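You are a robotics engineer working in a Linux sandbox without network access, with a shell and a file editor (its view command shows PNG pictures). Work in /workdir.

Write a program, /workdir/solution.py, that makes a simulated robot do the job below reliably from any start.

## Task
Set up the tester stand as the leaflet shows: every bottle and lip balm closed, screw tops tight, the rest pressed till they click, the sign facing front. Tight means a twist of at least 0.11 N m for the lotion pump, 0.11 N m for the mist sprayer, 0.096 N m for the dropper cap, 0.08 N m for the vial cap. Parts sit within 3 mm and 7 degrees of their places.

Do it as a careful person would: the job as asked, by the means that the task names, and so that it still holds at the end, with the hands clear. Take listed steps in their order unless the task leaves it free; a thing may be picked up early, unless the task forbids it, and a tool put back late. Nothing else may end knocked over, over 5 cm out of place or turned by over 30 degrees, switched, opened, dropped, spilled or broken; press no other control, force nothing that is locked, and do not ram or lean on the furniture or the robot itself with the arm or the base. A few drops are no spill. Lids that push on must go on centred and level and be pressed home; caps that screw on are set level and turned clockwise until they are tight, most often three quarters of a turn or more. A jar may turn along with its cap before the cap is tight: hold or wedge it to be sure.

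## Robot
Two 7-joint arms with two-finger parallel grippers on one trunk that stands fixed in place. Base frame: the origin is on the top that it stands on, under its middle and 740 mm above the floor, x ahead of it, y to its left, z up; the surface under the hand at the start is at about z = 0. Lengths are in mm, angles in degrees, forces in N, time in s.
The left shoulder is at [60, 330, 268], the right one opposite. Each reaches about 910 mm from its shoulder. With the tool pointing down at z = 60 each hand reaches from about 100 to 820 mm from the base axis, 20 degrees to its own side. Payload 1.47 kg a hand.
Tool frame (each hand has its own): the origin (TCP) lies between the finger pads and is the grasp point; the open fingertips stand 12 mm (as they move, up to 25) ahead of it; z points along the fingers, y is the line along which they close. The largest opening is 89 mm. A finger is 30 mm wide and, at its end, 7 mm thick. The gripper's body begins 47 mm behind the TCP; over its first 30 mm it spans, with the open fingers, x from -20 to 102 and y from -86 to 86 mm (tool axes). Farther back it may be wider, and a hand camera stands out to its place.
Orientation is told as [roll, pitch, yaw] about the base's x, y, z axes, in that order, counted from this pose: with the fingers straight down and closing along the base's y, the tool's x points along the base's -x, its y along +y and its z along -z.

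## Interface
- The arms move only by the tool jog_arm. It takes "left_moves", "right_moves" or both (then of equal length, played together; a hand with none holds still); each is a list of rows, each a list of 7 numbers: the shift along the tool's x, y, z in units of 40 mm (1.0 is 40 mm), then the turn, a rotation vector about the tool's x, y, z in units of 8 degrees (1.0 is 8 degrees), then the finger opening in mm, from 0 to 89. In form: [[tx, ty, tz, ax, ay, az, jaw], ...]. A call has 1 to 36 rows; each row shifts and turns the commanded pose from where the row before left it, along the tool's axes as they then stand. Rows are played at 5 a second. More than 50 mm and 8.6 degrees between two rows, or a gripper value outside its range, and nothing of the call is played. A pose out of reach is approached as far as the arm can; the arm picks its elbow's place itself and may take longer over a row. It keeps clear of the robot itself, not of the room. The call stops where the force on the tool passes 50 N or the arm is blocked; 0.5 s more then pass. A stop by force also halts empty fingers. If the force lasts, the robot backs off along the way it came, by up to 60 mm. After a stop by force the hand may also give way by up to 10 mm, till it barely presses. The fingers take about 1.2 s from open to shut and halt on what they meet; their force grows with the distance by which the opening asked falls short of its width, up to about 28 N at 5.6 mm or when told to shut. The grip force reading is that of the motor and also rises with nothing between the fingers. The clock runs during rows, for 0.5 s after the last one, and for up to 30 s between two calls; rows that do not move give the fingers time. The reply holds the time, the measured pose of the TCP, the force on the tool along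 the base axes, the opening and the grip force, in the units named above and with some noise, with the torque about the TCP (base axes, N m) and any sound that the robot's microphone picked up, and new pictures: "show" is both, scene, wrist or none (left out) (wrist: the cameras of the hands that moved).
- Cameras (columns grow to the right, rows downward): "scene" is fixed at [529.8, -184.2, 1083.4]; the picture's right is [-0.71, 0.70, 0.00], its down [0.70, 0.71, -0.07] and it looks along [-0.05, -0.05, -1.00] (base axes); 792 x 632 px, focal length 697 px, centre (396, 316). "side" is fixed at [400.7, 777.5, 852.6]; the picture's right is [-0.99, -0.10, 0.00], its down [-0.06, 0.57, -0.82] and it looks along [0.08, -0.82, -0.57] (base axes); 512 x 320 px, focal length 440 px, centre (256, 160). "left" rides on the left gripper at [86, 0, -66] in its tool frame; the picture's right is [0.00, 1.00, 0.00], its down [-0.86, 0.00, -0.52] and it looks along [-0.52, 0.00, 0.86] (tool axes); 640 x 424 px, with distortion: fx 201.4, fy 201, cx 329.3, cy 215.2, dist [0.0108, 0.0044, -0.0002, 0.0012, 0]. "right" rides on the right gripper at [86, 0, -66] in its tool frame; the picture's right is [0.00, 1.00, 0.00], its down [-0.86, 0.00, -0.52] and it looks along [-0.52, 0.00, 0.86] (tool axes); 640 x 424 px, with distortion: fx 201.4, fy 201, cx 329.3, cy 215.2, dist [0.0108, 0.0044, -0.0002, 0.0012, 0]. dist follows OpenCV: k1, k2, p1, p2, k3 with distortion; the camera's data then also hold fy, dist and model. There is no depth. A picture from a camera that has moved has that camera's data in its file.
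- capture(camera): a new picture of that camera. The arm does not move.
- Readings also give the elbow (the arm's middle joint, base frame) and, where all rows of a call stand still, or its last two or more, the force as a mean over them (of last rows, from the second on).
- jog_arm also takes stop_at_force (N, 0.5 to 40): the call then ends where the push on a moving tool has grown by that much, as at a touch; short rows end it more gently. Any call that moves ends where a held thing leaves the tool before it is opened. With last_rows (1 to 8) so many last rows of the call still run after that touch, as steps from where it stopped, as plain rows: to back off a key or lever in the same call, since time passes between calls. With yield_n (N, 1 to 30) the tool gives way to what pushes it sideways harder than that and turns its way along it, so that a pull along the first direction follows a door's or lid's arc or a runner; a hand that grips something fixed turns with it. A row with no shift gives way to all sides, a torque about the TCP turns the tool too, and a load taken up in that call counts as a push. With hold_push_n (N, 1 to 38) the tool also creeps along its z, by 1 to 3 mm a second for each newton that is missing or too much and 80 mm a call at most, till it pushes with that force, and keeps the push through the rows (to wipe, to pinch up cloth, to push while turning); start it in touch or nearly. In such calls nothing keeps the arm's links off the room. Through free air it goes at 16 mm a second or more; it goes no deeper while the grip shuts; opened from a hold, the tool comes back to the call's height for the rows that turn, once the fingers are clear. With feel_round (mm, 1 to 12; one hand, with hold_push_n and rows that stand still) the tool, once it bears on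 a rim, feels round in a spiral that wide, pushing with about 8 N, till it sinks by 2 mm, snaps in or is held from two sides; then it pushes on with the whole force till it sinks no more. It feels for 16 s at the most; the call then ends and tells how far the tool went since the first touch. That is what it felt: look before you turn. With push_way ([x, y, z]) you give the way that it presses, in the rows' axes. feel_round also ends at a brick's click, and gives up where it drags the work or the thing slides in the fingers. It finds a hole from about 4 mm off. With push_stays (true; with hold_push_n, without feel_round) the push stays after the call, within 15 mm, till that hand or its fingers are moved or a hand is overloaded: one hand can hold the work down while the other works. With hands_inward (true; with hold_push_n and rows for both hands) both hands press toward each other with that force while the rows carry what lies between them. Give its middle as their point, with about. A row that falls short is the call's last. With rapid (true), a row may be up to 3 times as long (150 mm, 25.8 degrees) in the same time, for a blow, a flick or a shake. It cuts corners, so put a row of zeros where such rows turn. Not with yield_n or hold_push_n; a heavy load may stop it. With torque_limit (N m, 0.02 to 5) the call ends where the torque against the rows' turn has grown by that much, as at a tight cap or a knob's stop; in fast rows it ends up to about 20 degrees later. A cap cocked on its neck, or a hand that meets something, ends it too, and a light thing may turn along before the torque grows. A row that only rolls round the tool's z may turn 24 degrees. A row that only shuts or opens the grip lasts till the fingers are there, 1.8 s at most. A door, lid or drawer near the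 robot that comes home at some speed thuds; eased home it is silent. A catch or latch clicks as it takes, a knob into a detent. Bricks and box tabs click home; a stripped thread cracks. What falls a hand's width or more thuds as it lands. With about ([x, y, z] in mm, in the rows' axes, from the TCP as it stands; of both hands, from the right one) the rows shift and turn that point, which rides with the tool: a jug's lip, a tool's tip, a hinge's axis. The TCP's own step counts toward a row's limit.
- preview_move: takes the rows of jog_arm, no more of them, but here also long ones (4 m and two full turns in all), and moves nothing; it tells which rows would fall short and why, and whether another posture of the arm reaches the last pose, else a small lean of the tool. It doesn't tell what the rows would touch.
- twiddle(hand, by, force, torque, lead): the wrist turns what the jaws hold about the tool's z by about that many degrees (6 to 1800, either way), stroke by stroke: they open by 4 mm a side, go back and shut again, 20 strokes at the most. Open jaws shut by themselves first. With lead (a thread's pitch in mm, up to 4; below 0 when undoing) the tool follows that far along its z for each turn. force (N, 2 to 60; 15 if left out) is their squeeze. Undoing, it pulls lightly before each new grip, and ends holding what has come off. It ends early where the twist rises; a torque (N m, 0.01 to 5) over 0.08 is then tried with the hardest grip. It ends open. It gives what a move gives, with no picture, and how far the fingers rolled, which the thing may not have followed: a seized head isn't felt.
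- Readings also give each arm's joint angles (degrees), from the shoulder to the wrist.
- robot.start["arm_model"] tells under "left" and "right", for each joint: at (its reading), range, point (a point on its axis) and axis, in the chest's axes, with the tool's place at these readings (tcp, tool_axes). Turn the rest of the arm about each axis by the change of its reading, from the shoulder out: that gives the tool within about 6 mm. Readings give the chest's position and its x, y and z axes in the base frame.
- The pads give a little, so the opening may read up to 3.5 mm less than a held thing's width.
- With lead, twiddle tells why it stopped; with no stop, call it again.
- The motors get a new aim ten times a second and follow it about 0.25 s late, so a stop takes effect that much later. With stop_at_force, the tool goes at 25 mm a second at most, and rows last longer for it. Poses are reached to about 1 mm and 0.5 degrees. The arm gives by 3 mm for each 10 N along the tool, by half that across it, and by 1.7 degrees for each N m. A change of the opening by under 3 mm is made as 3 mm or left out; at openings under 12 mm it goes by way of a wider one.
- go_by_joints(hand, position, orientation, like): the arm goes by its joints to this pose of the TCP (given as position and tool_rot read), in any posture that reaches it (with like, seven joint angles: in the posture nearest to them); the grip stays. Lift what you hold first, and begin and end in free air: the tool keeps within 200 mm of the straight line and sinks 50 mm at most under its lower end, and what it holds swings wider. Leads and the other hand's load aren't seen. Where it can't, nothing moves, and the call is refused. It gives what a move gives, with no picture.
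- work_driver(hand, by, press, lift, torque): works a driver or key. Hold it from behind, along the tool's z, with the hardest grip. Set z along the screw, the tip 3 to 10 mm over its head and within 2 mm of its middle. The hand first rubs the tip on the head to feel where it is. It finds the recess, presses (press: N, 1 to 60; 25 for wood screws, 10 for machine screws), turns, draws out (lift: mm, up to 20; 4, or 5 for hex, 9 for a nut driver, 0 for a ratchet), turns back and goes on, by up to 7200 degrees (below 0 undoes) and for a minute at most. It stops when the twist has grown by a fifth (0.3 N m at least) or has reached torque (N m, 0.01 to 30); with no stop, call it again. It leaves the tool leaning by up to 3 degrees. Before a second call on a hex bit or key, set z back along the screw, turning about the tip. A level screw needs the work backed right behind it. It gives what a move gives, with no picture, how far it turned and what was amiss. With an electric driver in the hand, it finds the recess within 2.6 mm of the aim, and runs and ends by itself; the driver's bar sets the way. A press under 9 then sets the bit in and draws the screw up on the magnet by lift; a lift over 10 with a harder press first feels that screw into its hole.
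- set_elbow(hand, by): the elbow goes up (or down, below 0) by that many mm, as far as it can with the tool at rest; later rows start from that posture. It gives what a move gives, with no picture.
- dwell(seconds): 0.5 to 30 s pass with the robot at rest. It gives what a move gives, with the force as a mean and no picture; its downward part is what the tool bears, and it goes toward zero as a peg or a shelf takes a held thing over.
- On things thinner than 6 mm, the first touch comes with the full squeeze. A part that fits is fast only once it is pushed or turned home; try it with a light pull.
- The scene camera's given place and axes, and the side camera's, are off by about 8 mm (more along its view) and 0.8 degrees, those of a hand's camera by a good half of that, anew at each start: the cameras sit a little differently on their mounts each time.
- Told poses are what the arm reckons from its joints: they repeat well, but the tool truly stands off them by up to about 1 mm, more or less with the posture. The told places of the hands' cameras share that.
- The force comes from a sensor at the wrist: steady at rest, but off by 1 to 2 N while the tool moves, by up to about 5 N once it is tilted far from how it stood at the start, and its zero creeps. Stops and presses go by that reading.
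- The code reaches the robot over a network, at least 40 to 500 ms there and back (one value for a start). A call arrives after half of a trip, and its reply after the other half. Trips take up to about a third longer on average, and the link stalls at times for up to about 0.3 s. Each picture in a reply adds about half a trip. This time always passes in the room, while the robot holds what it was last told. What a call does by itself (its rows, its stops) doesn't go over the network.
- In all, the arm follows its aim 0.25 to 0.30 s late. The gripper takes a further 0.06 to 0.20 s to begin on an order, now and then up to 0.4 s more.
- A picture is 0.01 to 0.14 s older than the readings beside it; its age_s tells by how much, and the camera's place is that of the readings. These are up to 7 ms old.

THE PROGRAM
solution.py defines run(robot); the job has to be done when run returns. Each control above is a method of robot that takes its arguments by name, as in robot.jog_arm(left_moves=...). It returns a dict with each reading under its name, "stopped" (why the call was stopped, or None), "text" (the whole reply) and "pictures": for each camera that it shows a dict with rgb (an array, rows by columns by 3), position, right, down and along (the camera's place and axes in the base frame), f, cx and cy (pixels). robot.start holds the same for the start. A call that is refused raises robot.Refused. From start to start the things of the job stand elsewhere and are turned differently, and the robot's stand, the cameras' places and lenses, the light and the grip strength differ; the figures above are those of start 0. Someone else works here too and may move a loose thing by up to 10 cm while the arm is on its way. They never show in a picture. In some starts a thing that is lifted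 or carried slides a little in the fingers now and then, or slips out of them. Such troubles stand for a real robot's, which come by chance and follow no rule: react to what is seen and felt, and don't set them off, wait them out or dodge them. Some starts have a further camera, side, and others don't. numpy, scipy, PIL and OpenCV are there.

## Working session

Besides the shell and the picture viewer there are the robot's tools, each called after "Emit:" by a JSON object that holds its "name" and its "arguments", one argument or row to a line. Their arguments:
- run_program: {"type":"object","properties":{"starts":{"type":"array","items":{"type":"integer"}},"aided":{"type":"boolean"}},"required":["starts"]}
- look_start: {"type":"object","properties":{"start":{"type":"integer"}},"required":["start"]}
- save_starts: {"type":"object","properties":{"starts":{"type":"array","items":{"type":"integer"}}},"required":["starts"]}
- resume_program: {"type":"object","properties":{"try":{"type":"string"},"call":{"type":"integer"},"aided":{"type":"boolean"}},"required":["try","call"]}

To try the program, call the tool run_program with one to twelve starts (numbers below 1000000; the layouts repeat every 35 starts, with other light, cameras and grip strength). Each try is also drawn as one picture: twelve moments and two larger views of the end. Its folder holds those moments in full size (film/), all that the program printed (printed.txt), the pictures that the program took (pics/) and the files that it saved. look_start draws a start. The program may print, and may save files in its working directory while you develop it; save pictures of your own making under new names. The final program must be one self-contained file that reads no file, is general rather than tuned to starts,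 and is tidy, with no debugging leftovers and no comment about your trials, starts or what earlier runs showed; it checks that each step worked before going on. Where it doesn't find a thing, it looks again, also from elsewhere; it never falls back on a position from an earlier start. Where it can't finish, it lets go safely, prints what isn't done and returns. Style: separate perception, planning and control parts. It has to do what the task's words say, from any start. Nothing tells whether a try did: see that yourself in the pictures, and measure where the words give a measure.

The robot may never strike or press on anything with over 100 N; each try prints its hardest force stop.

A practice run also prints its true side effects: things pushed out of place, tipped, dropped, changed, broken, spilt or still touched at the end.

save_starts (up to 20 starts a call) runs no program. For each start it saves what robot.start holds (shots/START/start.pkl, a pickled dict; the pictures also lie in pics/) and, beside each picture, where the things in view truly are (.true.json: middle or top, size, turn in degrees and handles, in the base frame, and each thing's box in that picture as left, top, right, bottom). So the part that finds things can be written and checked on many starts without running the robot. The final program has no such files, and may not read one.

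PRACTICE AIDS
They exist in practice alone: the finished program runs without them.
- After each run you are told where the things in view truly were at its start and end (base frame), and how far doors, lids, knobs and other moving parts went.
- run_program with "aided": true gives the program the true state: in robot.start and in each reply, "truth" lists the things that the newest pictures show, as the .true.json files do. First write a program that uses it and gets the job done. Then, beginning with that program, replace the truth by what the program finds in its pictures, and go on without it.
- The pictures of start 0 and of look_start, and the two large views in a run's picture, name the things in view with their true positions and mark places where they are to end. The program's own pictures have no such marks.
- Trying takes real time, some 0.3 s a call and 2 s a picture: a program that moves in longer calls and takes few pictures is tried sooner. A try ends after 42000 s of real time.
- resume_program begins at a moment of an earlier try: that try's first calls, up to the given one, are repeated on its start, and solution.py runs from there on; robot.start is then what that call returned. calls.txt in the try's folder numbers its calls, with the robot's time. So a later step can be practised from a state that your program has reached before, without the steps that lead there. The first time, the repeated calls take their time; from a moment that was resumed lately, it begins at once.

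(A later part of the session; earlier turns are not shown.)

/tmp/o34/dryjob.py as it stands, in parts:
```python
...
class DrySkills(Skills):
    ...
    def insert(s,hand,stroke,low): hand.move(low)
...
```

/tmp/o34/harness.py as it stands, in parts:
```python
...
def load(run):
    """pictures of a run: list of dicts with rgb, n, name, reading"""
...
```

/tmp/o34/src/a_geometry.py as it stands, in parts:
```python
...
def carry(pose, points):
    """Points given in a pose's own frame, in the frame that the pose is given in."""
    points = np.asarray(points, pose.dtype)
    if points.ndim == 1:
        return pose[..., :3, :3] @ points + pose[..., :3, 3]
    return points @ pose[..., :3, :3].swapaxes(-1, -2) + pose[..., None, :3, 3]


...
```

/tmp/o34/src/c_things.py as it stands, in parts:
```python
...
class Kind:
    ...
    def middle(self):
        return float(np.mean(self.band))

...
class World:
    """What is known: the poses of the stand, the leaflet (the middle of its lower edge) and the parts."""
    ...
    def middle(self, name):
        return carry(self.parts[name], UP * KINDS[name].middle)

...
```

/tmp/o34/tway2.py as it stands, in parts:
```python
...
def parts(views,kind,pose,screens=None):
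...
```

```bash
cd /workdir/dev; cat src/i_job.py; sed -n 400,683p src/e_planning.py
```

```text
from h_skills import *
# ======================================================================================================================
# THE JOB
# ======================================================================================================================


class Job:
    """The leaflet's steps, in its order."""

    TRIES = 8
    AWKWARD = 20.0                               # the cost of a plan from which on it pays to move things first
    ROLL = 27.0                                  # how far a lying part may roll when the mat is shaken

    def __init__(self, robot):
        self.rig = Rig(robot)
        self.scout = Scout(self.rig)
        self.skills = Skills(self.rig, self.scout)
        self.way_back = None                     # the stroke and the pose with which the held part was taken

    @property
    def world(self):
        return self.rig.world

    def plan(self, name, source, without=()):
        """How the right hand would take a part from source to its place; without names parts to leave out."""
        hand, there = self.rig.right, resting_place(self.world, name)
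        room = self.rig.room(hand, [name, *without], [(name, source), (name, there)], handled=name)
        return plan_setting(hand.arm, room, name, hand.joints, source)

    def cost_onward(self, name, pose, without=()):
        transfer = self.plan(name, pose, without)
        return transfer.cost if transfer else np.inf

    def take(self, hand, name, transfer):
        d = lambda st: (round(azimuth(st.low[:3, 0]) - 135), round(np.degrees(np.arcsin(st.low[2, 0]))), st.opening, round(float(st.cost), 1))  # DEBUG
        print("PLAN", name, f"{transfer.cost:.1f}", hand.side, f"span{transfer.span:.0f}", transfer.hold[:3, 3], d(transfer.pick), d(transfer.place))  # DEBUG
        self.way_back = transfer.pick, self.world.parts[name]
        self.skills.pick(hand, name, transfer)

    def stage(self, hand, name, limit):
        """Moves a part to where, and turns it to how, it is easier to take. Returns False if that costs over limit."""
        world, kind, source = self.world, KINDS[name], self.world.parts[name]
        self.rig.park(self.rig.other(hand))
        room, best = self.rig.room(hand, handled=name), None
        for stand_in in stand_ins(kind) if is_lying(source) else [StandIn(kind, kind)]:
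            if limit - stand_in.cost > self.AWKWARD - 3 and stand_in.is_free(room, source):
                plan = partial(stand_in.plan, hand.arm, room, hand.joints, source)
                found = best_leaving(world, name, world.middle(name), plan, partial(self.cost_onward, name),
                                     limit - stand_in.cost)
                best, limit = (found, found[0].cost + stand_in.cost - 2) if found else (best, limit)
        if best:
            self.take(hand, name, best[0])
            self.skills.lay_down(hand, best[0].place, best[1])
        return bool(best)

    def clear_beside(self, name, cost):
        """Moves a neighbour away, if a part is then taken for much less than cost. Tells whether it did."""
        world, pose = self.world, self.world.parts[name]
        gaps = {other: nearest(carry(pose, KINDS[name].skin(6)), carry(its_pose, KINDS[other].skin(6)))
                for other, its_pose in world.others(name, "sign", *world.seated, *world.missing)}
        costs = {other: self.cost_onward(name, pose, [other]) for other in gaps if gaps[other] < 40}
        for other in sorted(costs, key=lambda other: (costs[other], gaps[other])):
            if costs[other] + 10 <= cost:
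                self.scout.locate(self.rig.right, other)
                if any(self.stage(hand, other, 2 * self.AWKWARD + 10) for hand in self.rig.hands[::-1]):
                    return True
        return False

    def fetch_and_set(self, name):
        rig = self.rig
        for moves_left in range(4, -1, -1):
            self.scout.locate(rig.right, name)
            transfer = self.plan(name, self.world.parts[name])
            cost = transfer.cost if transfer else np.inf
            if not (moves_left and cost > self.AWKWARD and (
                    self.stage(rig.right, name, cost - 3) or self.stage(rig.left, name, cost - 8)
                    or self.clear_beside(name, cost))):
                break
        if not transfer:
            raise Trouble(f"no way is found to bring the {name} to its place")
        rig.park(rig.left)
        self.take(rig.right, name, transfer)
        self.skills.set_in_place(rig.right, transfer.place)

    def put_down(self, hand):
        """Leaves what a hand holds where it is best taken up again; else where it came from; else right below."""
        world, kind = self.world, hand.held
        self.skills.check_grip(hand)
        hand.rise()
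        room = self.rig.room(hand)
        best = None if kind.length or hand.span != kind.width else best_leaving(
            world, kind.name, hand.pose[:3, 3],
            lambda pose: plan_placing(hand.arm, room, kind, hand.joints, hand.hold, pose, floor_at(world, kind, pose)),
            lambda pose: min(self.cost_onward(kind.name, pose), 60))
        for way in filter(None, (best, self.way_back)):
            try:
                return self.skills.lay_down(hand, *way)
            except Trouble as trouble:
                print(f"Putting down: {trouble}.")
                self.skills.check_grip(hand)
        hand.feel_down(shifted(hand.pose, -UP * hand.height), pace=8.0)
        self.skills.let_go(hand, hand.width + 12)
        world.missing.add(kind.name)

    def let_go_safely(self):
        """Puts down what a hand holds, and brings both hands into free air."""
        for hand in self.rig.hands:
            hand.ease_off()
            try:
                if hand.held:
                    self.put_down(hand)
            except Trouble as trouble:
                print(f"Putting down: {trouble}.")
            if not hand.held and hand.rise_to is not None and hand.jaw == 0 and hand.width > 5:
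                hand.set_jaw(hand.width + 9)
            hand.rise()

    def secure(self, name):
        """Moves a part that could roll off the mat, once that is touched, to where it cannot."""
        try:
            print("STEP secure", name, room_to_roll(self.world, name))  # DEBUG
            self.scout.locate(self.rig.right, name)
            if room_to_roll(self.world, name) < self.ROLL:
                any(self.stage(hand, name, 2 * self.AWKWARD + 10) for hand in self.rig.hands[::-1])
        except Trouble as trouble:
            print(f"Trouble: {trouble}.")
            self.let_go_safely()

    def do_step(self, name):
        world, kind, hand, skills = self.world, KINDS[name], self.rig.right, self.skills
        for _ in range(self.TRIES):
            if name in world.closed or kind.on and kind.on not in world.closed:
                return
            try:
                print("STEP", name)  # DEBUG
                if name not in world.seated:
                    self.fetch_and_set(name)
                if name not in world.closed:
                    (skills.screw if kind.twist else skills.press if kind.on else skills.straighten)(hand, name)
            except Trouble as trouble:
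                print(f"Trouble: {trouble}.")
                self.let_go_safely()

    def carry_out(self):
        self.scout.survey()
        rooms = {name: room_to_roll(self.world, name) for name in self.world.parts}
        for name in sorted(rooms, key=rooms.get):
            if rooms[name] < self.ROLL:
                self.secure(name)
        for name in KINDS:
            self.do_step(name)
        self.rig.park(self.rig.right)


def run(robot):
    job = Job(robot)
    try:
        job.carry_out()
    except (Trouble, robot.Refused) as trouble:
        print(f"Giving up: {trouble}.")
        job.let_go_safely()
    undone = [name for name in KINDS if not job.world or name not in job.world.closed]
    print("Not done: " + ", ".join(undone) + "." if undone else "The stand is set up.")
    x, y, z = PAD_HALF_WIDTH - PAD_CORNER, opening / 2 + 6, fingertip(opening) - PAD_CORNER
    corners = [(i * x, j * y, z - back) for i in (-1, 1) for j in (-1, 1) for back in (0, 36)]
    return carry(poses, corners)[..., 2].min(-1) - PAD_CORNER


def usable_grips(kind, stations, variety):
    """The few best grips for each lean that keep the fingers above the given heights at each (pose, height)."""
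    lean, foot, cost = grip_table(kind)
    for pose, lowest in stations:
        fits = np.full(len(lean), np.inf)
        for slant in set(ways_to_face(kind, pose)[1]):
            tilt = wrap(lean - slant)
            spare = pad_bottom(tool_at(kind, pose, lean, foot, 0.0, slant), kind.width) - lowest
            able = (tilt >= TILT_RANGE[0]) & (tilt <= TILT_RANGE[1]) & (spare >= 0)
            fits = np.where(able, np.minimum(fits, 0.02 * np.abs(tilt) + 0.5 * np.clip(2 - spare, 0, 2)), fits)
        lean, foot, cost = (a[np.isfinite(fits)] for a in (lean, foot, cost + fits))
    chosen = []
    for value in np.unique(lean):
        left = np.flatnonzero(lean == value)
        for _ in range(variety):
            if len(left):
                chosen.append(left[cost[left].argmin()])
                left = left[np.linalg.norm(foot[left] - foot[chosen[-1]], axis=1) > 5]
    return [(lean[i], foot[i], cost[i]) for i in sorted(chosen, key=lambda i: cost[i])]


def hand_options(room, kind, pose, lean, foot):
    """(cost, tool pose, opening) for each free way to have this grip on a part at pose, the best first."""
    key = kind, pose.tobytes(), lean, foot.tobytes()
    if key in room.options:
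        return room.options[key]
    heading, slant = ways_to_face(kind, pose)
    tilt = wrap(lean - slant)
    able = (tilt >= TILT_RANGE[0]) & (tilt <= TILT_RANGE[1])
    level, options = tool_at(kind, pose, lean, foot, heading[able], slant[able]), []
    openings = [round(kind.width + 2 * gap) for gap, _ in GAPS]
    for cant in CANTS if is_lying(pose) else CANTS[:1]:
        poses = pose @ upright(np.zeros(3), cant) @ np.linalg.inv(pose) @ level
        cost = np.array([room.hand_cost(poses, opening) + extra for opening, (_, extra) in zip(openings, GAPS)])
        free = np.flatnonzero(np.isfinite(cost).any(0))
        cost[:, free[~room.closes(poses[free], kind.width)]] = np.inf
        if cant:
            lowest = [np.minimum(pad_bottom(poses, opening), pad_bottom(poses, kind.width)) for opening in openings]
            cost += np.where(np.array(lowest) > floor_at(room.world, kind, pose), 0.2 * abs(cant), np.inf)
        options += [(cost[g, i], poses[i], openings[g]) for i, g in enumerate(cost.argmin(0)) if cost[g, i] < np.inf]
        if not cant and len(options) == len(level) and all(option[0] < 3 for option in options):
            break
    return room.options.setdefault(key, sorted(options, key=lambda option: option[0]))


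def best_stroke(arm, room, options, start, limit=np.inf, **more):
    """The cheapest stroke to one of the options, if it costs less than limit."""
    best = None
    for cost, pose, opening in options:
        if cost >= limit - 0.3:
            break
        stroke = stroke_to(arm, room, pose, opening, start, **more)
        if stroke and stroke.cost + cost < limit:
            best = replace(stroke, cost=stroke.cost + cost)
            limit = best.cost
    return best


def floor_at(world, kind, pose):
    """How low the fingers may come beside a loose part."""
    return world.ground(carry(pose, UP * kind.middle)) + 1.2


def faces_alike(kind, pose, target):
    return not kind.length or pose[:3, 0] @ target[:3, 0] > 0


def plan_transfer(arm, room, kind, start, source, target, lowest, variety=3):
    """The best way to take a part from source to target, where the fingers may come down to the height lowest."""
    best, stations = None, [(source, floor_at(room.world, kind, source)), (target, lowest)]
    for lean, foot, cost in usable_grips(kind, stations, variety):
        limit = (best.cost - 1.0 if best else np.inf) - cost
        if limit < 2:
            break
        picks = hand_options(room, kind, source, lean, foot)
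        places = hand_options(room, kind, target, lean, foot) if picks and picks[0][0] < limit else []
        load = carry(holding(lean, foot), kind.skin(8))
        pick = places and best_stroke(arm, room, picks, start, limit - places[0][0], load=load)
        if pick:
            hold = np.linalg.inv(pick.low) @ source
            facing = [option for option in places if faces_alike(kind, option[1] @ hold, target)]
            place = best_stroke(arm, room, facing, pick.joints, limit - pick.cost, load=load)
            if place:
                best = Transfer(hold, kind.width, pick, place, cost + pick.cost + place.cost)
    return best


@dataclass(frozen=True)
class StandIn:
    """What a loose part is taken for when it is only moved: itself, itself with another band, or an upright block."""

    kind: Kind
    shape: Kind
    cost: float = 0.0
    askew: float = 0.0                           # the angle from the part's axis to the sides of the block
    VARIETY = 6

    def pose(self, pose):
        if self.shape.length == self.kind.length:
            return pose
        return upright(carry(pose, UP * self.kind.height / 2) - UP * self.shape.height / 2, azimuth(pose[:3, 2]) + self.askew)

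    def is_free(self, room, pose):
        """Whether there is room for the hand to grip it at all."""
        shape, pose = self.shape, self.pose(pose)
        return any(hand_options(room, shape, pose, lean, foot)
                   for lean, foot, _ in usable_grips(shape, [(pose, floor_at(room.world, shape, pose))], self.VARIETY))

    def plan(self, arm, room, start, source, target):
        """The best way to move it from source to target. Only with its own band can it be stood up."""
        if self.cost and not is_lying(target):
            return None
        ends = self.pose(source), self.pose(target)
        transfer = plan_transfer(arm, room, self.shape, start, *ends, floor_at(room.world, self.shape, ends[1]), self.VARIETY)
        return transfer and replace(transfer, hold=np.linalg.inv(transfer.pick.low) @ source)


@lru_cache(maxsize=None)
def stand_ins(kind):
    """The stand-ins for a lying part, the best first."""
    found, stoutest = [StandIn(kind, kind)], 2 * max(radius for _, radius in kind.profile)
    for (z0, r0), (z1, r1) in zip(kind.profile, kind.profile[1:]):
        cuts = np.linspace(z0, z1, int((z1 - z0) / 24) + 2).tolist()
        found += [StandIn(kind, replace(kind, band=band), 3.0 if r0 > 4 else 7.0) for band in zip(cuts, cuts[1:])
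                  if z1 - z0 > 7 and abs(r1 - r0) < 0.7 and abs(np.mean(band) - kind.middle) > 9]
    for askew in range(15, 180, 15) if kind.short else [90] * (kind.height < 70):
        length, width = 2 * np.abs((kind.skin(2.0)[:, [2, 1]] - [kind.height / 2, 0]) @ turn(2, askew)[:2, :2]).max(0)
        shape = replace(kind, profile=((0, width / 2), (stoutest, width / 2)), length=length,
                        band=(0.25 * stoutest, 0.75 * stoutest))
        found.append(StandIn(kind, shape, 3.0 + 0.15 * abs((askew + 45) % 90 - 45), askew))
    return sorted(found, key=lambda stand_in: stand_in.cost)


def plan_placing(arm, room, kind, start, hold, target, lowest):
    """The best way down to a target with a part that is already held."""
    lean = np.degrees(np.arctan2(hold[0, 2], -hold[2, 2]))
    options = [(cost, pose, opening) for cost, pose, opening in hand_options(room, kind, target, lean, hold[:3, 3])
               if pad_bottom(pose, kind.width) > lowest and faces_alike(kind, pose @ hold, target)]
    return best_stroke(arm, room, options, start, load=carry(hold, kind.skin(8)))


def resting_place(world, name):
    """Where a part comes to rest when it is set in place, before it is screwed or pressed home."""
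    return shifted(world.home(name), UP * KINDS[name].travel)


def entry_depth(kind):
    """How far a part goes down from where its foot is level with the top of what takes it, till it rests."""
    if kind.on:
        return KINDS[kind.on].home[2] + KINDS[kind.on].height - kind.home[2] - kind.travel
    return (HIGH_TOP if kind.home[1] > STAND_STEP else LOW_TOP) - kind.home[2]


def engagement(kind):
    """The last part of that way, on which a close fit is needed."""
    return min(entry_depth(kind) - next((z for z, radius in kind.profile if radius > 4.7), 0), 12.0)


def plan_setting(arm, room, name, start, source):
    target = resting_place(room.world, name)
    return plan_transfer(arm, room, KINDS[name], start, source, target, target[2, 3] + KINDS[name].reach)


def tool_for(low, hold, target, keep_heading):
    """The tool pose nearest to low that brings a held part to target."""
    if keep_heading:
        return target @ np.linalg.inv(hold)
    axis = (low @ hold)[:3, 2]
    swing = unit(np.cross(axis, target[:3, 2])) * np.radians(angle_between(axis, target[:3, 2]))
    axes = Rotation.from_rotvec(swing).as_matrix() @ low[:3, :3]
    return make_pose(axes, target[:3, 3] - axes @ hold[:3, 3])


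# ======================================================================================================================
# PLANNING: screwing, pressing, and moving parts to where they can be taken
# ======================================================================================================================


def pointing_down(fingertips, opening):
    """Tool poses, one for each 10 degrees of heading clockwise, that put the fingertips at a point."""
    return make_pose(tool_axes(np.arange(0.0, -360, -10), 0.0), fingertips + UP * fingertip(opening))


def plan_turning(arm, room, kind, pose, start):
    """A stroke down to a screw top, and the angle by which the hand is free to turn it in one go."""
    opening = round(kind.width + 9)
    poses = pointing_down(carry(pose, UP * max(kind.band[0] + 3, kind.band[1] - 18)), kind.width)
    cost = room.hand_cost(shifted(poses, -UP * min(kind.travel, 2.0)), opening)
    for arc in (180, 120, 90, 60, 40):
        worst = np.max([np.roll(cost, -k) for k in range(arc // 10 + 1)], 0)
        options = [(worst[i], poses[i], opening) for i in np.argsort(worst) if worst[i] < (9 if arc > 60 else 30)]
        stroke = best_stroke(arm, room, options, start, turn_by=arc)
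        if stroke:
            return stroke, arc
    raise Trouble(f"there is no room to turn the {kind.name}")


def stroke_to_any(arm, room, poses, cost, opening, start, purpose):
    """The cheapest stroke to one of the poses."""
    options = [(cost[i], poses[i], opening) for i in np.argsort(cost) if np.isfinite(cost[i])]
    stroke = best_stroke(arm, room, options, start)
    if not stroke:
        raise Trouble(f"there is no room to {purpose}")
    return stroke


def plan_pressing(arm, room, kind, pose, start):
    """A stroke that ends with the shut fingertips on a part's top."""
    poses = pointing_down(carry(pose, UP * kind.height), 0)
    cost = room.hand_cost(shifted(poses, -UP * kind.travel), 0)
    return stroke_to_any(arm, room, poses, cost, 0, start, f"press the {kind.name}")


def plan_straightening(arm, room, start):
    """A stroke that puts the fingers round the top of the leaning sign, evenly on both sides of its slot."""
    home, opening = room.world.home("sign"), round(2 * sign_lean(room.world) + 15)
    across, heading = (a.ravel() for a in np.meshgrid(steps(-60, 60, 15), azimuth(home[:3, 0]) + np.array([0, 180])))
    poses = make_pose(tool_axes(heading, 0.0), carry(home, np.c_[across, 0 * across, 0 * across + KINDS["sign"].height]))
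    cost = room.hand_cost(poses, opening) + 0.02 * np.abs(across)
    return stroke_to_any(arm, room, poses, cost, opening, start, "straighten the sign")


def room_to_roll(world, name):
    """How far a part that lies on the mat can roll, to the side where that is less, before it drops off the edge."""
    pose, middle, distances = world.parts[name], world.middle(name), steps(0, 100, 2.0)
    way = unit(np.cross(UP, pose[:3, 2])) * distances[:, None]
    off = np.minimum(world.ground(middle + way), world.ground(middle - way)) < world.ground(middle) - 1
    return distances[off].min(initial=np.inf) if is_lying(pose) else np.inf


def free_spots(world, name, near):
    """Points on the mat with room around them, the roomiest and nearest first."""
    spots = carry(world.stand, sheet(*(MAT + np.array([42, -42, 42, -42])), MAT_TOP, 15))
    stand = sheet(-STAND_HALF_LENGTH, STAND_HALF_LENGTH, -STAND_HALF_DEPTH, STAND_HALF_DEPTH, 0, 12)
    posts = [ring(radius, 0, 6) + [x, y, 0] for x, y, radius, *_ in POSTS]
    things = np.vstack([carry(world.stand, np.vstack([stand, *posts])),
                        *[carry(pose, KINDS[other].skin(12)) for other, pose in world.others(name)]])
    room = np.linalg.norm(spots[:, None, :2] - things[:, :2], axis=2).min(1)
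    merit = np.minimum(room, 70) - 0.04 * np.linalg.norm(spots - near, axis=1)
    chosen = []
    for i in np.argsort(-merit):
        if room[i] > 30 and all(np.linalg.norm(spots[i] - other) > 60 for other in chosen):
            chosen.append(spots[i])
    return chosen, things


def ways_to_leave(world, name, spot, things):
    """How a part can be left at a spot: pairs of the pose in which it is let go and that in which it then rests.

    It is left upright if it can stand, or lying clear of other things. A cap that stands upside down is too small to be
    turned onto its side in one grip; it is let go at a slant from which it sinks there.
    """
    kind, radius = KINDS[name], max(r for _, r in KINDS[name].profile)
    ways = [(upright(spot),) * 2] if kind.profile[0][1] > 8 else []
    slant = 25.0 * (kind.height < 20 and name in world.parts and world.parts[name][2, 2] < -0.95)
    for axis in direction(azimuth(world.stand[:3, 0]) + np.arange(0.0, 360, 45)):
        pose = along(spot + UP * radius - axis * kind.middle, axis)
        skin, slanted = carry(pose, kind.skin(12)), along(pose[:3, 3], direction(azimuth(axis), -slant))
        if nearest(skin[:, :2], things[:, :2]) > 15 and world.ground(skin).min() > spot[2] - 1:
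            ways.append((shifted(slanted, UP * kind.height * np.sin(np.radians(slant))), pose))
    return ways


def best_leaving(world, name, near, plan, cost_onward, limit=np.inf):
    """The best plan(pose) that leaves a part at a free spot on the mat, and that pose; None if none is within limit.

    cost_onward(pose) gives the cost of going on from there; it is counted in the plan's cost.
    """
    best = None
    spots, things = free_spots(world, name, near)
    for spot in spots[:7]:
        for pose, resting in ways_to_leave(world, name, spot, things):
            found = plan(pose)
            cost = found.cost + cost_onward(resting) if found and found.cost < limit - 4 else np.inf
            if cost < limit:
                best, limit = (replace(found, cost=cost), pose), cost
        if best and limit < 22:
            break
    return best
```

```bash
cd /workdir/dev; cat dryreal.py; (timeout 550 python dryreal.py 0 1 2 > /tmp/d0.txt 2>&1 &) ; timeout 550 python dryreal.py 3 4 5 > /tmp/d1.txt 2>&1; sleep 20; cat /tmp/d0.txt /tmp/d1.txt
```

```text
from dryjob import *
import io,contextlib
for i in sys.argv[1:]:
    w=World(**pickle.load(open(f'worlds/{i}.pkl','rb')));t=time.process_time();buf=io.StringIO()
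    with contextlib.redirect_stdout(buf): job=dryjob(w)
    L=buf.getvalue().split('\n')
    print(i,f'{time.process_time()-t:.0f}s',[n for n in KINDS if n not in w.closed],[l[:60] for l in L if l.startswith(('Trouble','!!!','A view','Putting'))],[' '.join(l.split()[1:6]) for l in L if l.startswith('PLAN') and float(re.match(r'PLAN \D+ ([\d.]+)',l)[1])>16],flush=True)
0 54s [] [] ['slim cover 17.3 right span22']
1 63s [] [] ['dropper cap 22.6 right span23', 'roller insert 21.4 right span15', 'purple tube 16.2 right span17']
2 44s [] [] ['roller insert 22.4 right span15']
3 69s ['wide cover'] ['Trouble: no way is found to bring the wide cover to its plac', 'Trouble: no way is found to bring the wide cover to its plac'] ['roller insert 23.9 right span21']
4 38s [] [] ['lotion pump 19.7 right span27']
5 60s [] ['!!! jog leaves the reach [  96.   -28.   -47.3  152.5  153.4'] ['dropper cap 25.3 right span23', 'roller insert 17.3 right span21', 'vial cap 17.6 right span21']
```

```bash
cd /tmp/o34; (timeout 550 python dryreal.py 3 5 > /tmp/d0.txt 2>&1 &); cd /workdir/dev; cat > /tmp/q1.py <<'E'
import sys; sys.path.insert(0,'/workdir/dev')
from dryjob import *
for f,n in (('3','wide cover'),('hard10_b','dropper cap')):
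    w=World(**pickle.load(open(f'/workdir/dev/worlds/{f}.pkl','rb')))
    inv=np.linalg.inv(w.stand)
    print(f,n,carry(inv,w.middle(n)).round(), (inv@w.parts[n])[:3,2].round(2))
    for m in w.parts:
        if m!=n and np.linalg.norm(w.middle(m)-w.middle(n))<110: print('   ',m,carry(inv,w.middle(m)).round(),(inv@w.parts[m])[:3,2].round(2))
E
python /tmp/q1.py; sleep 130; cat /tmp/d0.txt
```

```text
3 wide cover [207.  82.  22.] [-0. -0.  1.]
    mist sprayer [252.  90.  78.] [ 0. -0.  1.]
    green cap [224.  36.  18.] [0. 0. 1.]
    roller insert [297.  99.  16.] [-0.  1.  0.]
    vial cap [209. 169.  11.] [0.7 0.8 0. ]
    yellow cap [278.  20.  18.] [-0. -0.  1.]
hard10_b dropper cap [239. 290.  11.] [ 1.  -0.2 -0. ]
3 110s [] [] ['roller insert 23.9 right span21', 'wide cover 24.4 right span25', 'vial cap 16.8 right span21']
```

```bash
cd /workdir/dev; sed -n 1,95p src/e_planning.py; cat src/b_robot.py; cat /tmp/d0.txt
```

```text
from d4_judge import *
# ======================================================================================================================
# PLANNING: free space
# ======================================================================================================================


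class Room:
    """Height maps of all that a hand or an arm must stay clear of, grown by several margins."""

    CELL, CORNER, SHAPE = 2.0, np.array([-420.0, -1080.0]), (760, 1080)
    MARGINS = (1.5, 3.0, 5.0, 8.0, 12.0)
    FINGER_COST = np.array([np.inf, 9.0, 4.0, 1.0, 0.3, 0.0])        # by the number of margins that are kept
    BODY_COST = np.array([np.inf, np.inf, 12.0, 4.0, 1.0, 0.0])
    COARSE, ARM_MARGINS = 4, (62.0, 76.0, 95.0)
    ARM_COST = np.array([np.inf, 6.0, 1.5, 0.0])
    NOTHING = -200.0

    def __init__(self, world, parts, others, blanket=NOTHING, handled=""):
        """parts: (name, pose) of the things to keep clear of; others: balls of the arm that stands still;
        blanket: a height to keep above everywhere; handled: a part that the open fingers may come close to."""
        self.world, self.others = world, others
        self.options = {}                        # the free ways to have a grip, as far as they have been worked out
        furniture, ground = self.furniture(world)
        heights = np.maximum(furniture, np.float32(blanket))
        for name, pose in parts:
            if name not in beneath(handled):
                self.paint(heights, carry(pose, KINDS[name].skin(1.6)))
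        self.beside = self.grown(heights, self.MARGINS[0], self.CELL).ravel()
        for name, pose in parts:
            if name in beneath(handled):
                self.paint(heights, carry(pose, KINDS[name].skin(1.6, 3.0 * (name == handled))))
        coarse = cv2.dilate(heights, np.ones((self.COARSE,) * 2), anchor=(0, 0))[::self.COARSE, ::self.COARSE]
        coarse = np.maximum(coarse, MAT_TOP)
        self.arm_maps = [self.grown(coarse, margin, self.CELL * self.COARSE).ravel() for margin in self.ARM_MARGINS]
        for side in (-1, 1):
            self.paint(heights, lathe([(330, 66)], 1.6) + SHOULDER * [1, side, 0])
        self.maps = [np.maximum(self.grown(heights, margin, self.CELL), ground).ravel() for margin in self.MARGINS]

    _furniture = {}

    @classmethod
    def furniture(cls, world):
        """The heights of what stands fixed, and those down to which a finger may come on the mat and on the bench."""
        key = np.round(world.stand, 1).tobytes(), np.asarray(world.leaflet, float).tobytes()
        if key not in cls._furniture:
            cells = cls.CORNER + cls.CELL * (np.indices(cls.SHAPE, np.float32).transpose(1, 2, 0) + 0.5)
            heights = np.full(cls.SHAPE, cls.NOTHING, np.float32)
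            heights[(cells - world.stand[:2, 3]) @ world.stand[:2, 1] > WALL] = 2000
            for radius, top in TRUNK:
                heights[np.linalg.norm(cells, axis=2) < radius] = top
            ends = (-STAND_HALF_LENGTH, STAND_HALF_LENGTH)
            cls.paint(heights, carry(world.stand, sheet(*ends, -STAND_HALF_DEPTH, STAND_STEP, LOW_TOP, 1.4)))
            cls.paint(heights, carry(world.stand, sheet(*ends, STAND_STEP, STAND_HALF_DEPTH, HIGH_TOP, 1.4)))
            for x, y, radius, _, top in POSTS:
                cls.paint(heights, carry(world.stand, lathe([(top, radius)], 1.4) + [x, y, 0]))
            board = sheet(-LEAFLET_WIDTH / 2 - 5, LEAFLET_WIDTH / 2 + 5, -5, LEAFLET_HEIGHT + 60, 8, 1.4)
            board = board @ turn(0, LEAFLET_SLOPE).T
            board[:, 2] = np.minimum(board[:, 2], LEAFLET_HEIGHT * np.sin(np.radians(LEAFLET_SLOPE)) + 10)
            if world.leaflet is not None:
                cls.paint(heights, carry(world.leaflet, board))
            on_mat = outside((cells - world.stand[:2, 3]) @ world.stand[:2, :2], MAT) < 2
            cls._furniture = {key: (heights, np.float32(world.stand[2, 3] + MAT_TOP * on_mat + 0.5))}
        return cls._furniture[key]

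    @classmethod
    def cells(cls, points, coarse=1):
        rows, columns = cls.SHAPE[0] // coarse, cls.SHAPE[1] // coarse
        i = ((points[..., 0] - np.float32(cls.CORNER[0])) / (cls.CELL * coarse)).astype(np.int32).clip(0, rows - 1)
        j = ((points[..., 1] - np.float32(cls.CORNER[1])) / (cls.CELL * coarse)).astype(np.int32).clip(0, columns - 1)
        return i * columns + j

    @classmethod
    def paint(cls, heights, points):
        np.maximum.at(heights.ravel(), cls.cells(points), points[:, 2].astype(np.float32))

    @staticmethod
    def grown(heights, margin, cell):
        layers = []
        for across, above in ((1.0, 0.55), (0.75, 1.0)):
            radius = across * margin / cell
            grid = np.arange(-int(radius + 0.3), int(radius + 0.3) + 1)
            disc = (np.hypot(*np.meshgrid(grid, grid)) <= radius + 0.3).astype(np.uint8)
            layers.append(cv2.dilate(heights, disc) + np.float32(above * margin))
        return np.maximum(*layers)

    def kept(self, points, maps, coarse=1):
        """For each set of points, how many of the margins all of them keep."""
        cells, heights = self.cells(points, coarse), points[..., 2]
        count, doubtful = np.full(len(points), len(maps)), np.arange(len(points))
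        for layer in maps[::-1]:
            doubtful = doubtful[(heights[doubtful] < layer[cells[doubtful]]).any(1)]
            count[doubtful] -= 1
        return count

    def top_near(self, point):
from a_geometry import *
# ======================================================================================================================
# MODELS: the robot
# ======================================================================================================================

PAD_HALF_WIDTH, PAD_LENGTH, PAD_CORNER = 16.0, 42.0, 3.0
WIDEST = 89.0
SHOULDER = np.array([60.0, 330.0, 268.0])
TRUNK = ((95.0, 200.0), (50.0, 2000.0))           # radius and top of its foot and of its pole
CAMERA_PLACE = np.array([86.0, 0.0, -66.0])
CAMERA_TILT = 31.0                               # tool tilt at which the hand's camera looks straight down


def fingertip(opening):
    """How far the fingertips stand ahead of the TCP."""
    return np.sqrt(55.0 ** 2 - (opening / 2 - 9) ** 2) - 30


@lru_cache(maxsize=None)
def hand_points(opening):
    """Points on the fingers, and on the rest of the hand, in the tool frame."""
    tip, inner = fingertip(opening), opening / 2
    root, knuckle_y, knuckle_z = tip - PAD_LENGTH, 53 + 0.42 * opening, tip - 68 - 0.15 * opening
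    edge, flat = PAD_HALF_WIDTH, PAD_HALF_WIDTH - PAD_CORNER
    finger = np.vstack([box(-edge, edge, inner, inner + 7, root, tip - PAD_CORNER, 7),
                        sheet(-flat, flat, inner, inner + 7, tip, 4),
                        box(-8, 8, inner + 7, inner + 13, root, tip - 8, 7)])
    link = np.vstack([block((-14, 14, inner + 1, inner + 14, root), (-14, 14, 30, knuckle_y - 9, knuckle_z + 9), 10),
                      block((-8, 8, 45, knuckle_y, knuckle_z), (-8, 8, 45, 53, knuckle_z - 25), 10)])
    body = np.vstack([block((-21, 21, -50, 50, -47), (-38, 38, -53, 53, -135), 14),
                      box(-58, -30, -18, 18, -128, -79, 12),
                      block((93, 97, -21, 21, -61), (75, 117, -21, 21, -92), 10),
                      box(75, 80, -21, 21, -80, -72, 10),
                      block((80, 90, -10, 10, -90), (36, 46, -10, 10, -120), 14),
                      lathe([(-200, 46), (-135, 46)], 20)])
    return np.vstack([finger, finger * [1, -1, 1]]), np.vstack([link, link * [1, -1, 1], body])


class Arm:
    """Kinematics of one arm. Joint angles may come in batches."""

    LOW = np.array([-175.0, -116, -175, -3, -175, -95, -175])
    HIGH = np.array([175.0, 118, 175, 181, 175, 178, 175])
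    UPPER, FORE, HAND = np.array([[52.5, 0, 293], [-77.5, 0, 342.5], [-76, 0, 247]])
    FLIP = np.diag([-1.0, -1.0, 1.0])
    ELBOW_BALL, WRIST_BALL, HAND_BALL = 6, 16, 20                  # where these begin in the string of balls

    def __init__(self, side):
        self.side = side
        self.sign = 1 if side == "right" else -1
        self.shoulder = SHOULDER * [1, -self.sign, 1]
        self.refused = []                        # postures that the robot would not go to
        self.in_vain = []                        # tool poses at which a grip has failed

    def chain(self, joints):
        """Axes of the seven links, then the places of elbow, wrist and TCP."""
        links = []
        for i in range(7):
            step = turn(1, joints[..., i]) if i % 2 else turn(2, self.sign * joints[..., i])
            links.append(links[-1] @ step if links else step)
        elbow = self.shoulder + links[2] @ self.UPPER
        wrist = elbow + links[3] @ self.FORE
        return links, elbow, wrist, wrist + links[5] @ self.HAND

    def tool(self, joints):
        links, _, _, tcp = self.chain(joints)
        return make_pose(links[6] @ self.FLIP, tcp)

    def balls(self, joints):
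        """Centres of a string of balls, each about 46 mm in radius, that fill the arm from shoulder to fingers."""
        links, elbow, wrist, tcp = self.chain(joints)
        return np.concatenate([carry(make_pose(axes, origin), centres) for axes, origin, centres in (
            (links[1], self.shoulder, [(0, 0, 0), (0, 80, 0), (0, 80, 70), (0, 75, 135), (0, 0, 150), (0, 0, 225)]),
            (links[3], elbow, [(0, 25, 0), (0, -30, 0), (0, -85, 0), (-40, -80, 48), (-77, -70, 95), (-77, 0, 95),
                               (-77, 0, 155), (-77, 0, 210)]),
            (links[4], wrist, [(0, -45, -95), (0, -45, -45), (0, -40, 0), (0, 25, 0)]),
            (links[6] @ self.FLIP, tcp, [(0, 0, -250), (0, 0, -190), (0, 0, -130), (75, 0, -80), (0, 0, -70),
                                         (0, 0, -20)]))], -2)

    def slack(self, joints):
        """Degrees left to the nearest joint limit."""
        return np.minimum(joints - self.LOW, self.HIGH - joints).min(-1)

    def postures(self, pose):
        """Joint angles that reach a pose, sampled over the arm's free motion."""
        last = np.repeat(np.arange(-172.0, 173.0, 4.0), 2)
        link6 = pose[:3, :3] @ self.FLIP @ turn(2, -self.sign * last)
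        reach = pose[:3, 3] - link6 @ self.HAND - self.shoulder
        upper, fore = np.linalg.norm(self.UPPER), np.linalg.norm(self.FORE)
        with np.errstate(invalid="ignore"):
            bend = np.degrees(np.arccos((np.sum(reach ** 2, 1) - upper ** 2 - fore ** 2) / (2 * upper * fore)))
            fourth = bend + angle_between(self.UPPER, self.FORE)
            in4 = turn(1, -fourth) @ self.UPPER + self.FORE
            in6 = np.einsum("nij,ni->nj", link6, reach)
            spread = np.degrees(np.arccos(in4[:, 2] / np.hypot(in6[:, 0], in6[:, 2])))
        sixth = np.degrees(np.arctan2(-in6[:, 0], in6[:, 2])) + spread * np.resize([1, -1], len(last))
        fifth = azimuth(in4) - azimuth(np.einsum("nij,nj->ni", turn(1, sixth), in6))
        link3 = link6 @ turn(1, -sixth) @ turn(2, -fifth) @ turn(1, -fourth)
        first, second = azimuth(link3[:, :, 2]), angle_between(link3[:, :, 2], UP)
        third = azimuth(link3[:, 2] * [-1, 1, 1])
        joints = np.vstack([np.c_[self.sign * (first + flip), second * side, self.sign * (third + flip), fourth,
                                  self.sign * fifth, sixth, last] for flip, side in ((0, 1), (180, -1))])
        joints = wrap(joints[np.isfinite(joints).all(1)])
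        return joints[self.slack(joints) > 0]

    def follow(self, joints, poses):
        """Joint angles along a run of poses, moving the joints as little as possible, as jogging does.

        Returns them for a batch of starting postures (postures x poses x 7), and which of these kept to the way.
        """
        track, kept = [], np.ones(len(joints), bool)
        for pose in poses:
            for _ in range(3):
                links, elbow, wrist, tcp = self.chain(joints)
                axes = np.stack([m[..., 1] if i % 2 else self.sign * m[..., 2] for i, m in enumerate(links)], 1)
                pivots = np.stack(np.broadcast_arrays(*[self.shoulder] * 3, elbow, wrist, wrist, tcp), 1)
                jacobian = np.concatenate([np.cross(axes, tcp[:, None] - pivots) / 300, axes], 2).swapaxes(1, 2)
                swing = np.cross(links[6] @ self.FLIP, pose[:3, :3], axis=-2).sum(-1) / 2
                error = np.c_[(pose[:3, 3] - tcp) / 300, swing]
                pull = np.linalg.solve(jacobian @ jacobian.swapaxes(1, 2) + 1e-5 * np.eye(6), error[..., None])
                step = np.degrees(jacobian.swapaxes(1, 2) @ pull)[..., 0]
                joints = joints + step
                kept &= np.abs(step).max(1) < 20
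            kept &= np.linalg.norm(error, axis=1) < 0.003
            track.append(joints)
        return np.stack(track, 1), kept
3 110s [] [] ['roller insert 23.9 right span21', 'wide cover 24.4 right span25', 'vial cap 16.8 right span21']
```

```bash
cd /workdir/dev; cat src/c_things.py
```

```text
from b_robot import *
# ======================================================================================================================
# MODELS: the things. The stand's frame has its origin on the bench under the stand's middle, x along the rows of holes
# from the lotion's end, and y towards the back.
# ======================================================================================================================

MAT, MAT_TOP = (-360.0, 360.0, -180.0, 140.0), 8.0
STAND_HALF_LENGTH, STAND_HALF_DEPTH, STAND_STEP, LOW_TOP, HIGH_TOP = 130.0, 75.2, -15.2, 30.0, 50.0
BACK_ROW, FRONT_ROW, SLOT_ROW = 16.4, -43.6, 60.5
SLOT_HALF_LENGTH, SLOT_HALF_WIDTH = 86.0, 3.7
POSTS = [(186, 89.7, 8.2, 5.3, 95), (252, 89.7, 8.2, 5.3, 82), (318.2, 89.7, 8.2, 5.3, 66), (295.2, 21.6, 8.2, 5.3, 20),
         (-185, -55.3, 11.8, 9.1, 16), (-245, -55.3, 11.8, 9.1, 16), (-185, 11.8, 14, 11.2, 16),
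         (-245, 11.8, 11.8, 9.1, 16), (-305, 11.8, 11.8, 9.1, 16)]                      # x, y, radius, bore, top
MAT_PRINT = (258.0, 328.0, -175.0, -154.0)
# From the robot's base, along the stand's axes: the robot's mat, and the bench from its two near edges as far as parts
# are looked for.
ROBOT_MAT, BENCH = (-168.0, 500.0, -305.0, 77.0), (-1105.0, -60.0, -358.0, 200.0)
WALL = 515.0                                     # y of the pin board behind the bench
LEAFLET_WIDTH, LEAFLET_HEIGHT, LEAFLET_SLOPE = 420.0, 297.0, 60.0


@dataclass(frozen=True, eq=False)
class Kind:
    """A part. Its own frame has the origin at its foot and z along its axis."""

    name: str
    profile: tuple                               # (z, radius) from foot to top
    paints: tuple                                # (z up to which it holds, paint) from foot to top
    band: tuple                                  # the z range that the fingers close on
    reach: float                                 # the lowest z that the fingers may reach while it is set in place
    home: tuple                                  # where its foot belongs, in the stand's frame
    on: str = ""                                 # the part that it closes
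    travel: float = 0.0                          # how far it is screwed or pressed down from where it first rests
    twist: float = 0.0                           # N m that make it tight; 0 if it has no thread
    mouth: tuple = ()                            # (z, radius) of its opening
    rings: tuple = ()                            # (z, radius) of further circles that show as edges
    length: float = 0.0                          # only for the flat sign: its extent along x

    @cached_property
    def height(self):
        return self.profile[-1][0]

    @cached_property
    def middle(self):
        return float(np.mean(self.band))

    @cached_property
    def width(self):
        return 2 * float(np.interp(self.middle, *np.transpose(self.profile)))

    @cached_property
    def short(self):
        """Whether it is about as long as it is wide, so that it is hard to tell which way it points."""
        return self.height < 35

    @cached_property
    def clear(self):
        return self.paints[-1][1] == "clear"

    @cached_property
    def is_cap(self):
        """Whether it is a plain cup that shows a mouth at its foot."""
        return self.mouth[:1] == (0,)

    @cached_property
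    def stands(self):
        """Whether it can stand on its foot without a holder."""
        return self.profile[0][1] > 5

    @cached_property
    def flanks(self):
        """(slant of its axis, height of its middle) for each way in which it can lie on level ground."""
        corners, found = np.array(self.profile, float), []
        while len(corners) > 1:
            slopes = azimuth(corners[1:] - corners[0])
            end = 1 + np.flatnonzero(slopes > slopes.max() - 0.01)[-1]
            side, slope = corners[end] - corners[0], slopes.max()
            if np.linalg.norm(side) > 4.5:
                found.append((90 - slope, (corners[0] - [self.middle, 0]) @ direction(slope + 90)[:2]))
            corners = corners[end:]
        return found

    @cached_property
    def rims(self):
        """(z, radius) of the circles at which the profile has a sharp corner, or a ring shows for another reason."""
        corners = np.array([(self.profile[0][0], 0), *self.profile, (self.height, 0)], float)
        sharp = angle_between(*[np.diff(corners, axis=0)[part] for part in (slice(None, -1), slice(1, None))]) > 50
        return [corner for corner in corners[1:-1][sharp] if corner[1] > 4] + list(self.rings)

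    @lru_cache(maxsize=None)
    def skin(self, spacing, slimmer=0.0):
        if self.length:
            half = max(self.width / 2 - slimmer, 0.1)
            return box(-self.length / 2, self.length / 2, -half, half, 0, self.height, spacing)
        return lathe([(z, max(radius - slimmer, 1.0)) for z, radius in self.profile], spacing)


def bottle(name, paint, radius, shoulder, neck_start, neck, height, bore, across):
    bulge = (0.3 * shoulder + 0.7 * neck_start, 0.75 * radius + 0.25 * neck)
    profile = ((0, radius - 0.6), (4, radius), (shoulder, radius), bulge, (neck_start, neck), (height, neck))
    return Kind(name, profile, ((height, paint),), (shoulder - 22, shoulder), 22, (across, BACK_ROW, 34),
                mouth=(height, bore))


COLOURS = ("pink", "yellow", "green", "purple")
KINDS = {kind.name: kind for kind in [
    bottle("lotion bottle", "white", 19.7, 67.5, 77.3, 10.3, 89.7, 8, -92),
    bottle("mist bottle", "teal", 16.7, 60.5, 68, 8.8, 80, 6.5, -24),
    bottle("serum bottle", "amber", 14, 46, 52, 8.5, 64, 5.7, 40),
    bottle("scent vial", "blue", 10.3, 51.3, 51.8, 8.1, 64, 5.5, 98),
    Kind("lotion pump", ((0, 2), (53.5, 2), (59.6, 4.6), (69.2, 4.6), (69.2, 13.3), (83.5, 13.3), (83.5, 9.6),
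                         (92.5, 9.6), (92.5, 3), (94.5, 3), (94.5, 7.6), (106.2, 7.6)),
         ((69.1, "white"), (94, "gold"), (106.2, "white")), (70, 83.5), 67, (-92, BACK_ROW, 43.5), "lotion bottle",
         6.2, 0.11),
    Kind("mist sprayer", ((0, 2), (43.4, 2), (49.3, 4.2), (59.6, 4.2), (59.6, 11.8), (73.5, 11.8), (73.5, 8.2),
                          (81.5, 8.2), (81.5, 3.3), (84.8, 3.3), (84.8, 5.8), (96.6, 5.8)),
         ((59.5, "white"), (96.6, "black")), (60, 73.5), 55, (-24, BACK_ROW, 43.7), "mist bottle", 6.2, 0.11),
    Kind("dropper cap", ((0, 1.1), (7.2, 2.9), (44.8, 2.9), (44.8, 11.4), (58.4, 11.4), (58.4, 5.6), (67, 5.6),
                         (73.7, 6.6), (81, 6.6), (84.2, 3.8)), ((44.7, "clear"), (84.2, "white")),
         (45, 58.4), 42, (40, BACK_ROW, 43), "serum bottle", 6.2, 0.096, rings=((84.2, 3.8),)),
    Kind("roller insert", ((0, 5), (7.7, 5.3), (7.7, 7.5), (14.8, 7.5), (17.5, 4.5), (17.8, 3.6), (21, 1.5)),
         ((17.8, "white"), (21, "silver")), (7.7, 14.8), 7, (98, BACK_ROW, 90.2), "scent vial", 1.1,
         rings=((14.8, 7.5), (16.9, 4.3))),
    Kind("wide cover", ((0, 12.3), (25, 12.3), (26.9, 11.8)), ((26.9, "clear"),),
         (2, 25), 2, (-92, BACK_ROW, 127.5), "lotion pump", 1.2),
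    Kind("slim cover", ((0, 10.85), (25, 10.85), (26.9, 10.3)), ((26.9, "clear"),),
         (2, 25), 2, (-24, BACK_ROW, 117.6), "mist sprayer", 1.1),
    Kind("vial cap", ((0, 10.3), (29, 10.3)), ((29, "silver"),),
         (2, 29), 2, (98, BACK_ROW, 86.5), "roller insert", 6.2, 0.08, mouth=(0, 8.2), rings=((0, 8.2),)),
    *[Kind(f"{colour} tube", ((0, 7.6), (1.2, 8.4), (46.7, 8.4), (46.7, 6.8), (59, 6.8), (60, 6)),
           ((0.5, colour), (7.5, "white"), (59.1, colour), (60, "white")), (25, 46.7), 20,
           (-90 + 60 * i, FRONT_ROW, 16), rings=((7.6, 8.4), (59, 6.8))) for i, colour in enumerate(COLOURS)],
    *[Kind(f"{colour} cap", ((0, 8.65), (17, 8.65)), ((17, colour),),
           (2, 17), 2, (-90 + 60 * i, FRONT_ROW, 62.7), f"{colour} tube", 1.2, mouth=(0, 7), rings=((0, 7),))
      for i, colour in enumerate(COLOURS)],
    Kind("sign", ((0, 2), (110, 2)), ((110, "pink"),), (85, 110), 60, (0, SLOT_ROW, 34), length=170),
]}                                               # in the leaflet's order
COVERS = ("wide cover", "slim cover")
HOLES = {"lotion bottle": 21.0, "mist bottle": 18.0, "serum bottle": 15.0, "scent vial": 11.3,
         **{f"{colour} tube": 9.3 for colour in COLOURS}}                                # radius, by what stands in it


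def beneath(name):
    """A part and all that it sits on, from the top down."""
    return [name, *beneath(KINDS[name].on)] if name else []


@lru_cache(maxsize=None)
def stack(name, raised=0.0):
    """A part in its place, or raised above it, as one body with all that it sits on. The part's own foot is its origin."""
    kind = KINDS[name]
    if not kind.on:
        return kind
    base = stack(kind.on)
    below = np.array(base.profile) - [kind.home[2] + raised - KINDS[kind.on].home[2], 0]
    skirt = next(i for i, (z, radius) in enumerate(kind.profile) if radius >= np.interp(z + 0.01, *below.T) - 1)
    cut = kind.profile[skirt][0] - 0.01
    profile = [*map(tuple, below[below[:, 0] < cut]), (cut, np.interp(cut, *below.T)), *kind.profile[skirt:]]
    return replace(kind, profile=tuple(profile), rings=tuple(ring for ring in kind.rings if ring[0] > cut + 1))


@dataclass
class World:
    """What is known: the poses of the stand, the leaflet (the middle of its lower edge) and the parts."""

    stand: np.ndarray
    leaflet: np.ndarray = None
    parts: dict = field(default_factory=dict)
    seated: set = field(default_factory=set)     # the parts that sit in the stand
    closed: set = field(default_factory=set)     # those of them that are screwed tight or pressed home
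    missing: set = field(default_factory=set)    # the parts that were not seen where they were thought to be
    felt: set = field(default_factory=set)       # the caps and covers of which touch has told which end is open

    def home(self, name):
        """Where a part belongs: on the part that it closes if that is seated, else by the stand's measures."""
        kind = KINDS[name]
        if kind.on in self.seated:
            return shifted(self.parts[kind.on], UP * (kind.home[2] - KINDS[kind.on].home[2]))
        return self.stand @ upright(kind.home)

    def middle(self, name):
        return carry(self.parts[name], UP * KINDS[name].middle)

    def others(self, *names):
        return [(name, pose) for name, pose in self.parts.items() if name not in names]

    def swap(self, a, b):
        """Notes that two parts were taken for each other."""
        self.parts = {{a: b, b: a}.get(name, name): pose for name, pose in self.parts.items()}
        self.missing = {{a: b, b: a}.get(name, name) for name in self.missing}

    def mark_lost(self, name):
        for names in (self.seated, self.closed, self.felt):
            names.discard(name)
        self.missing.add(name)

    def shut_off(self, point):
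        """Whether a point lies inside the stand, under the leaflet or off the bench."""
        areas = [(self.stand if point[2] < LOW_TOP else None,
                  (-STAND_HALF_LENGTH, STAND_HALF_LENGTH, -STAND_HALF_DEPTH, STAND_HALF_DEPTH)),
                 (self.leaflet, (-LEAFLET_WIDTH / 2, LEAFLET_WIDTH / 2, 0, LEAFLET_HEIGHT))]
        return (any(outside(carry(np.linalg.inv(pose), point), area) < 2 for pose, area in areas if pose is not None)
                or outside(point @ self.stand[:3, :3], BENCH) > 4)

    def ground(self, points):
        """Height of the mat or the bench under points."""
        return self.stand[2, 3] + MAT_TOP * (outside(carry(np.linalg.inv(self.stand), points), MAT) < 0)
```

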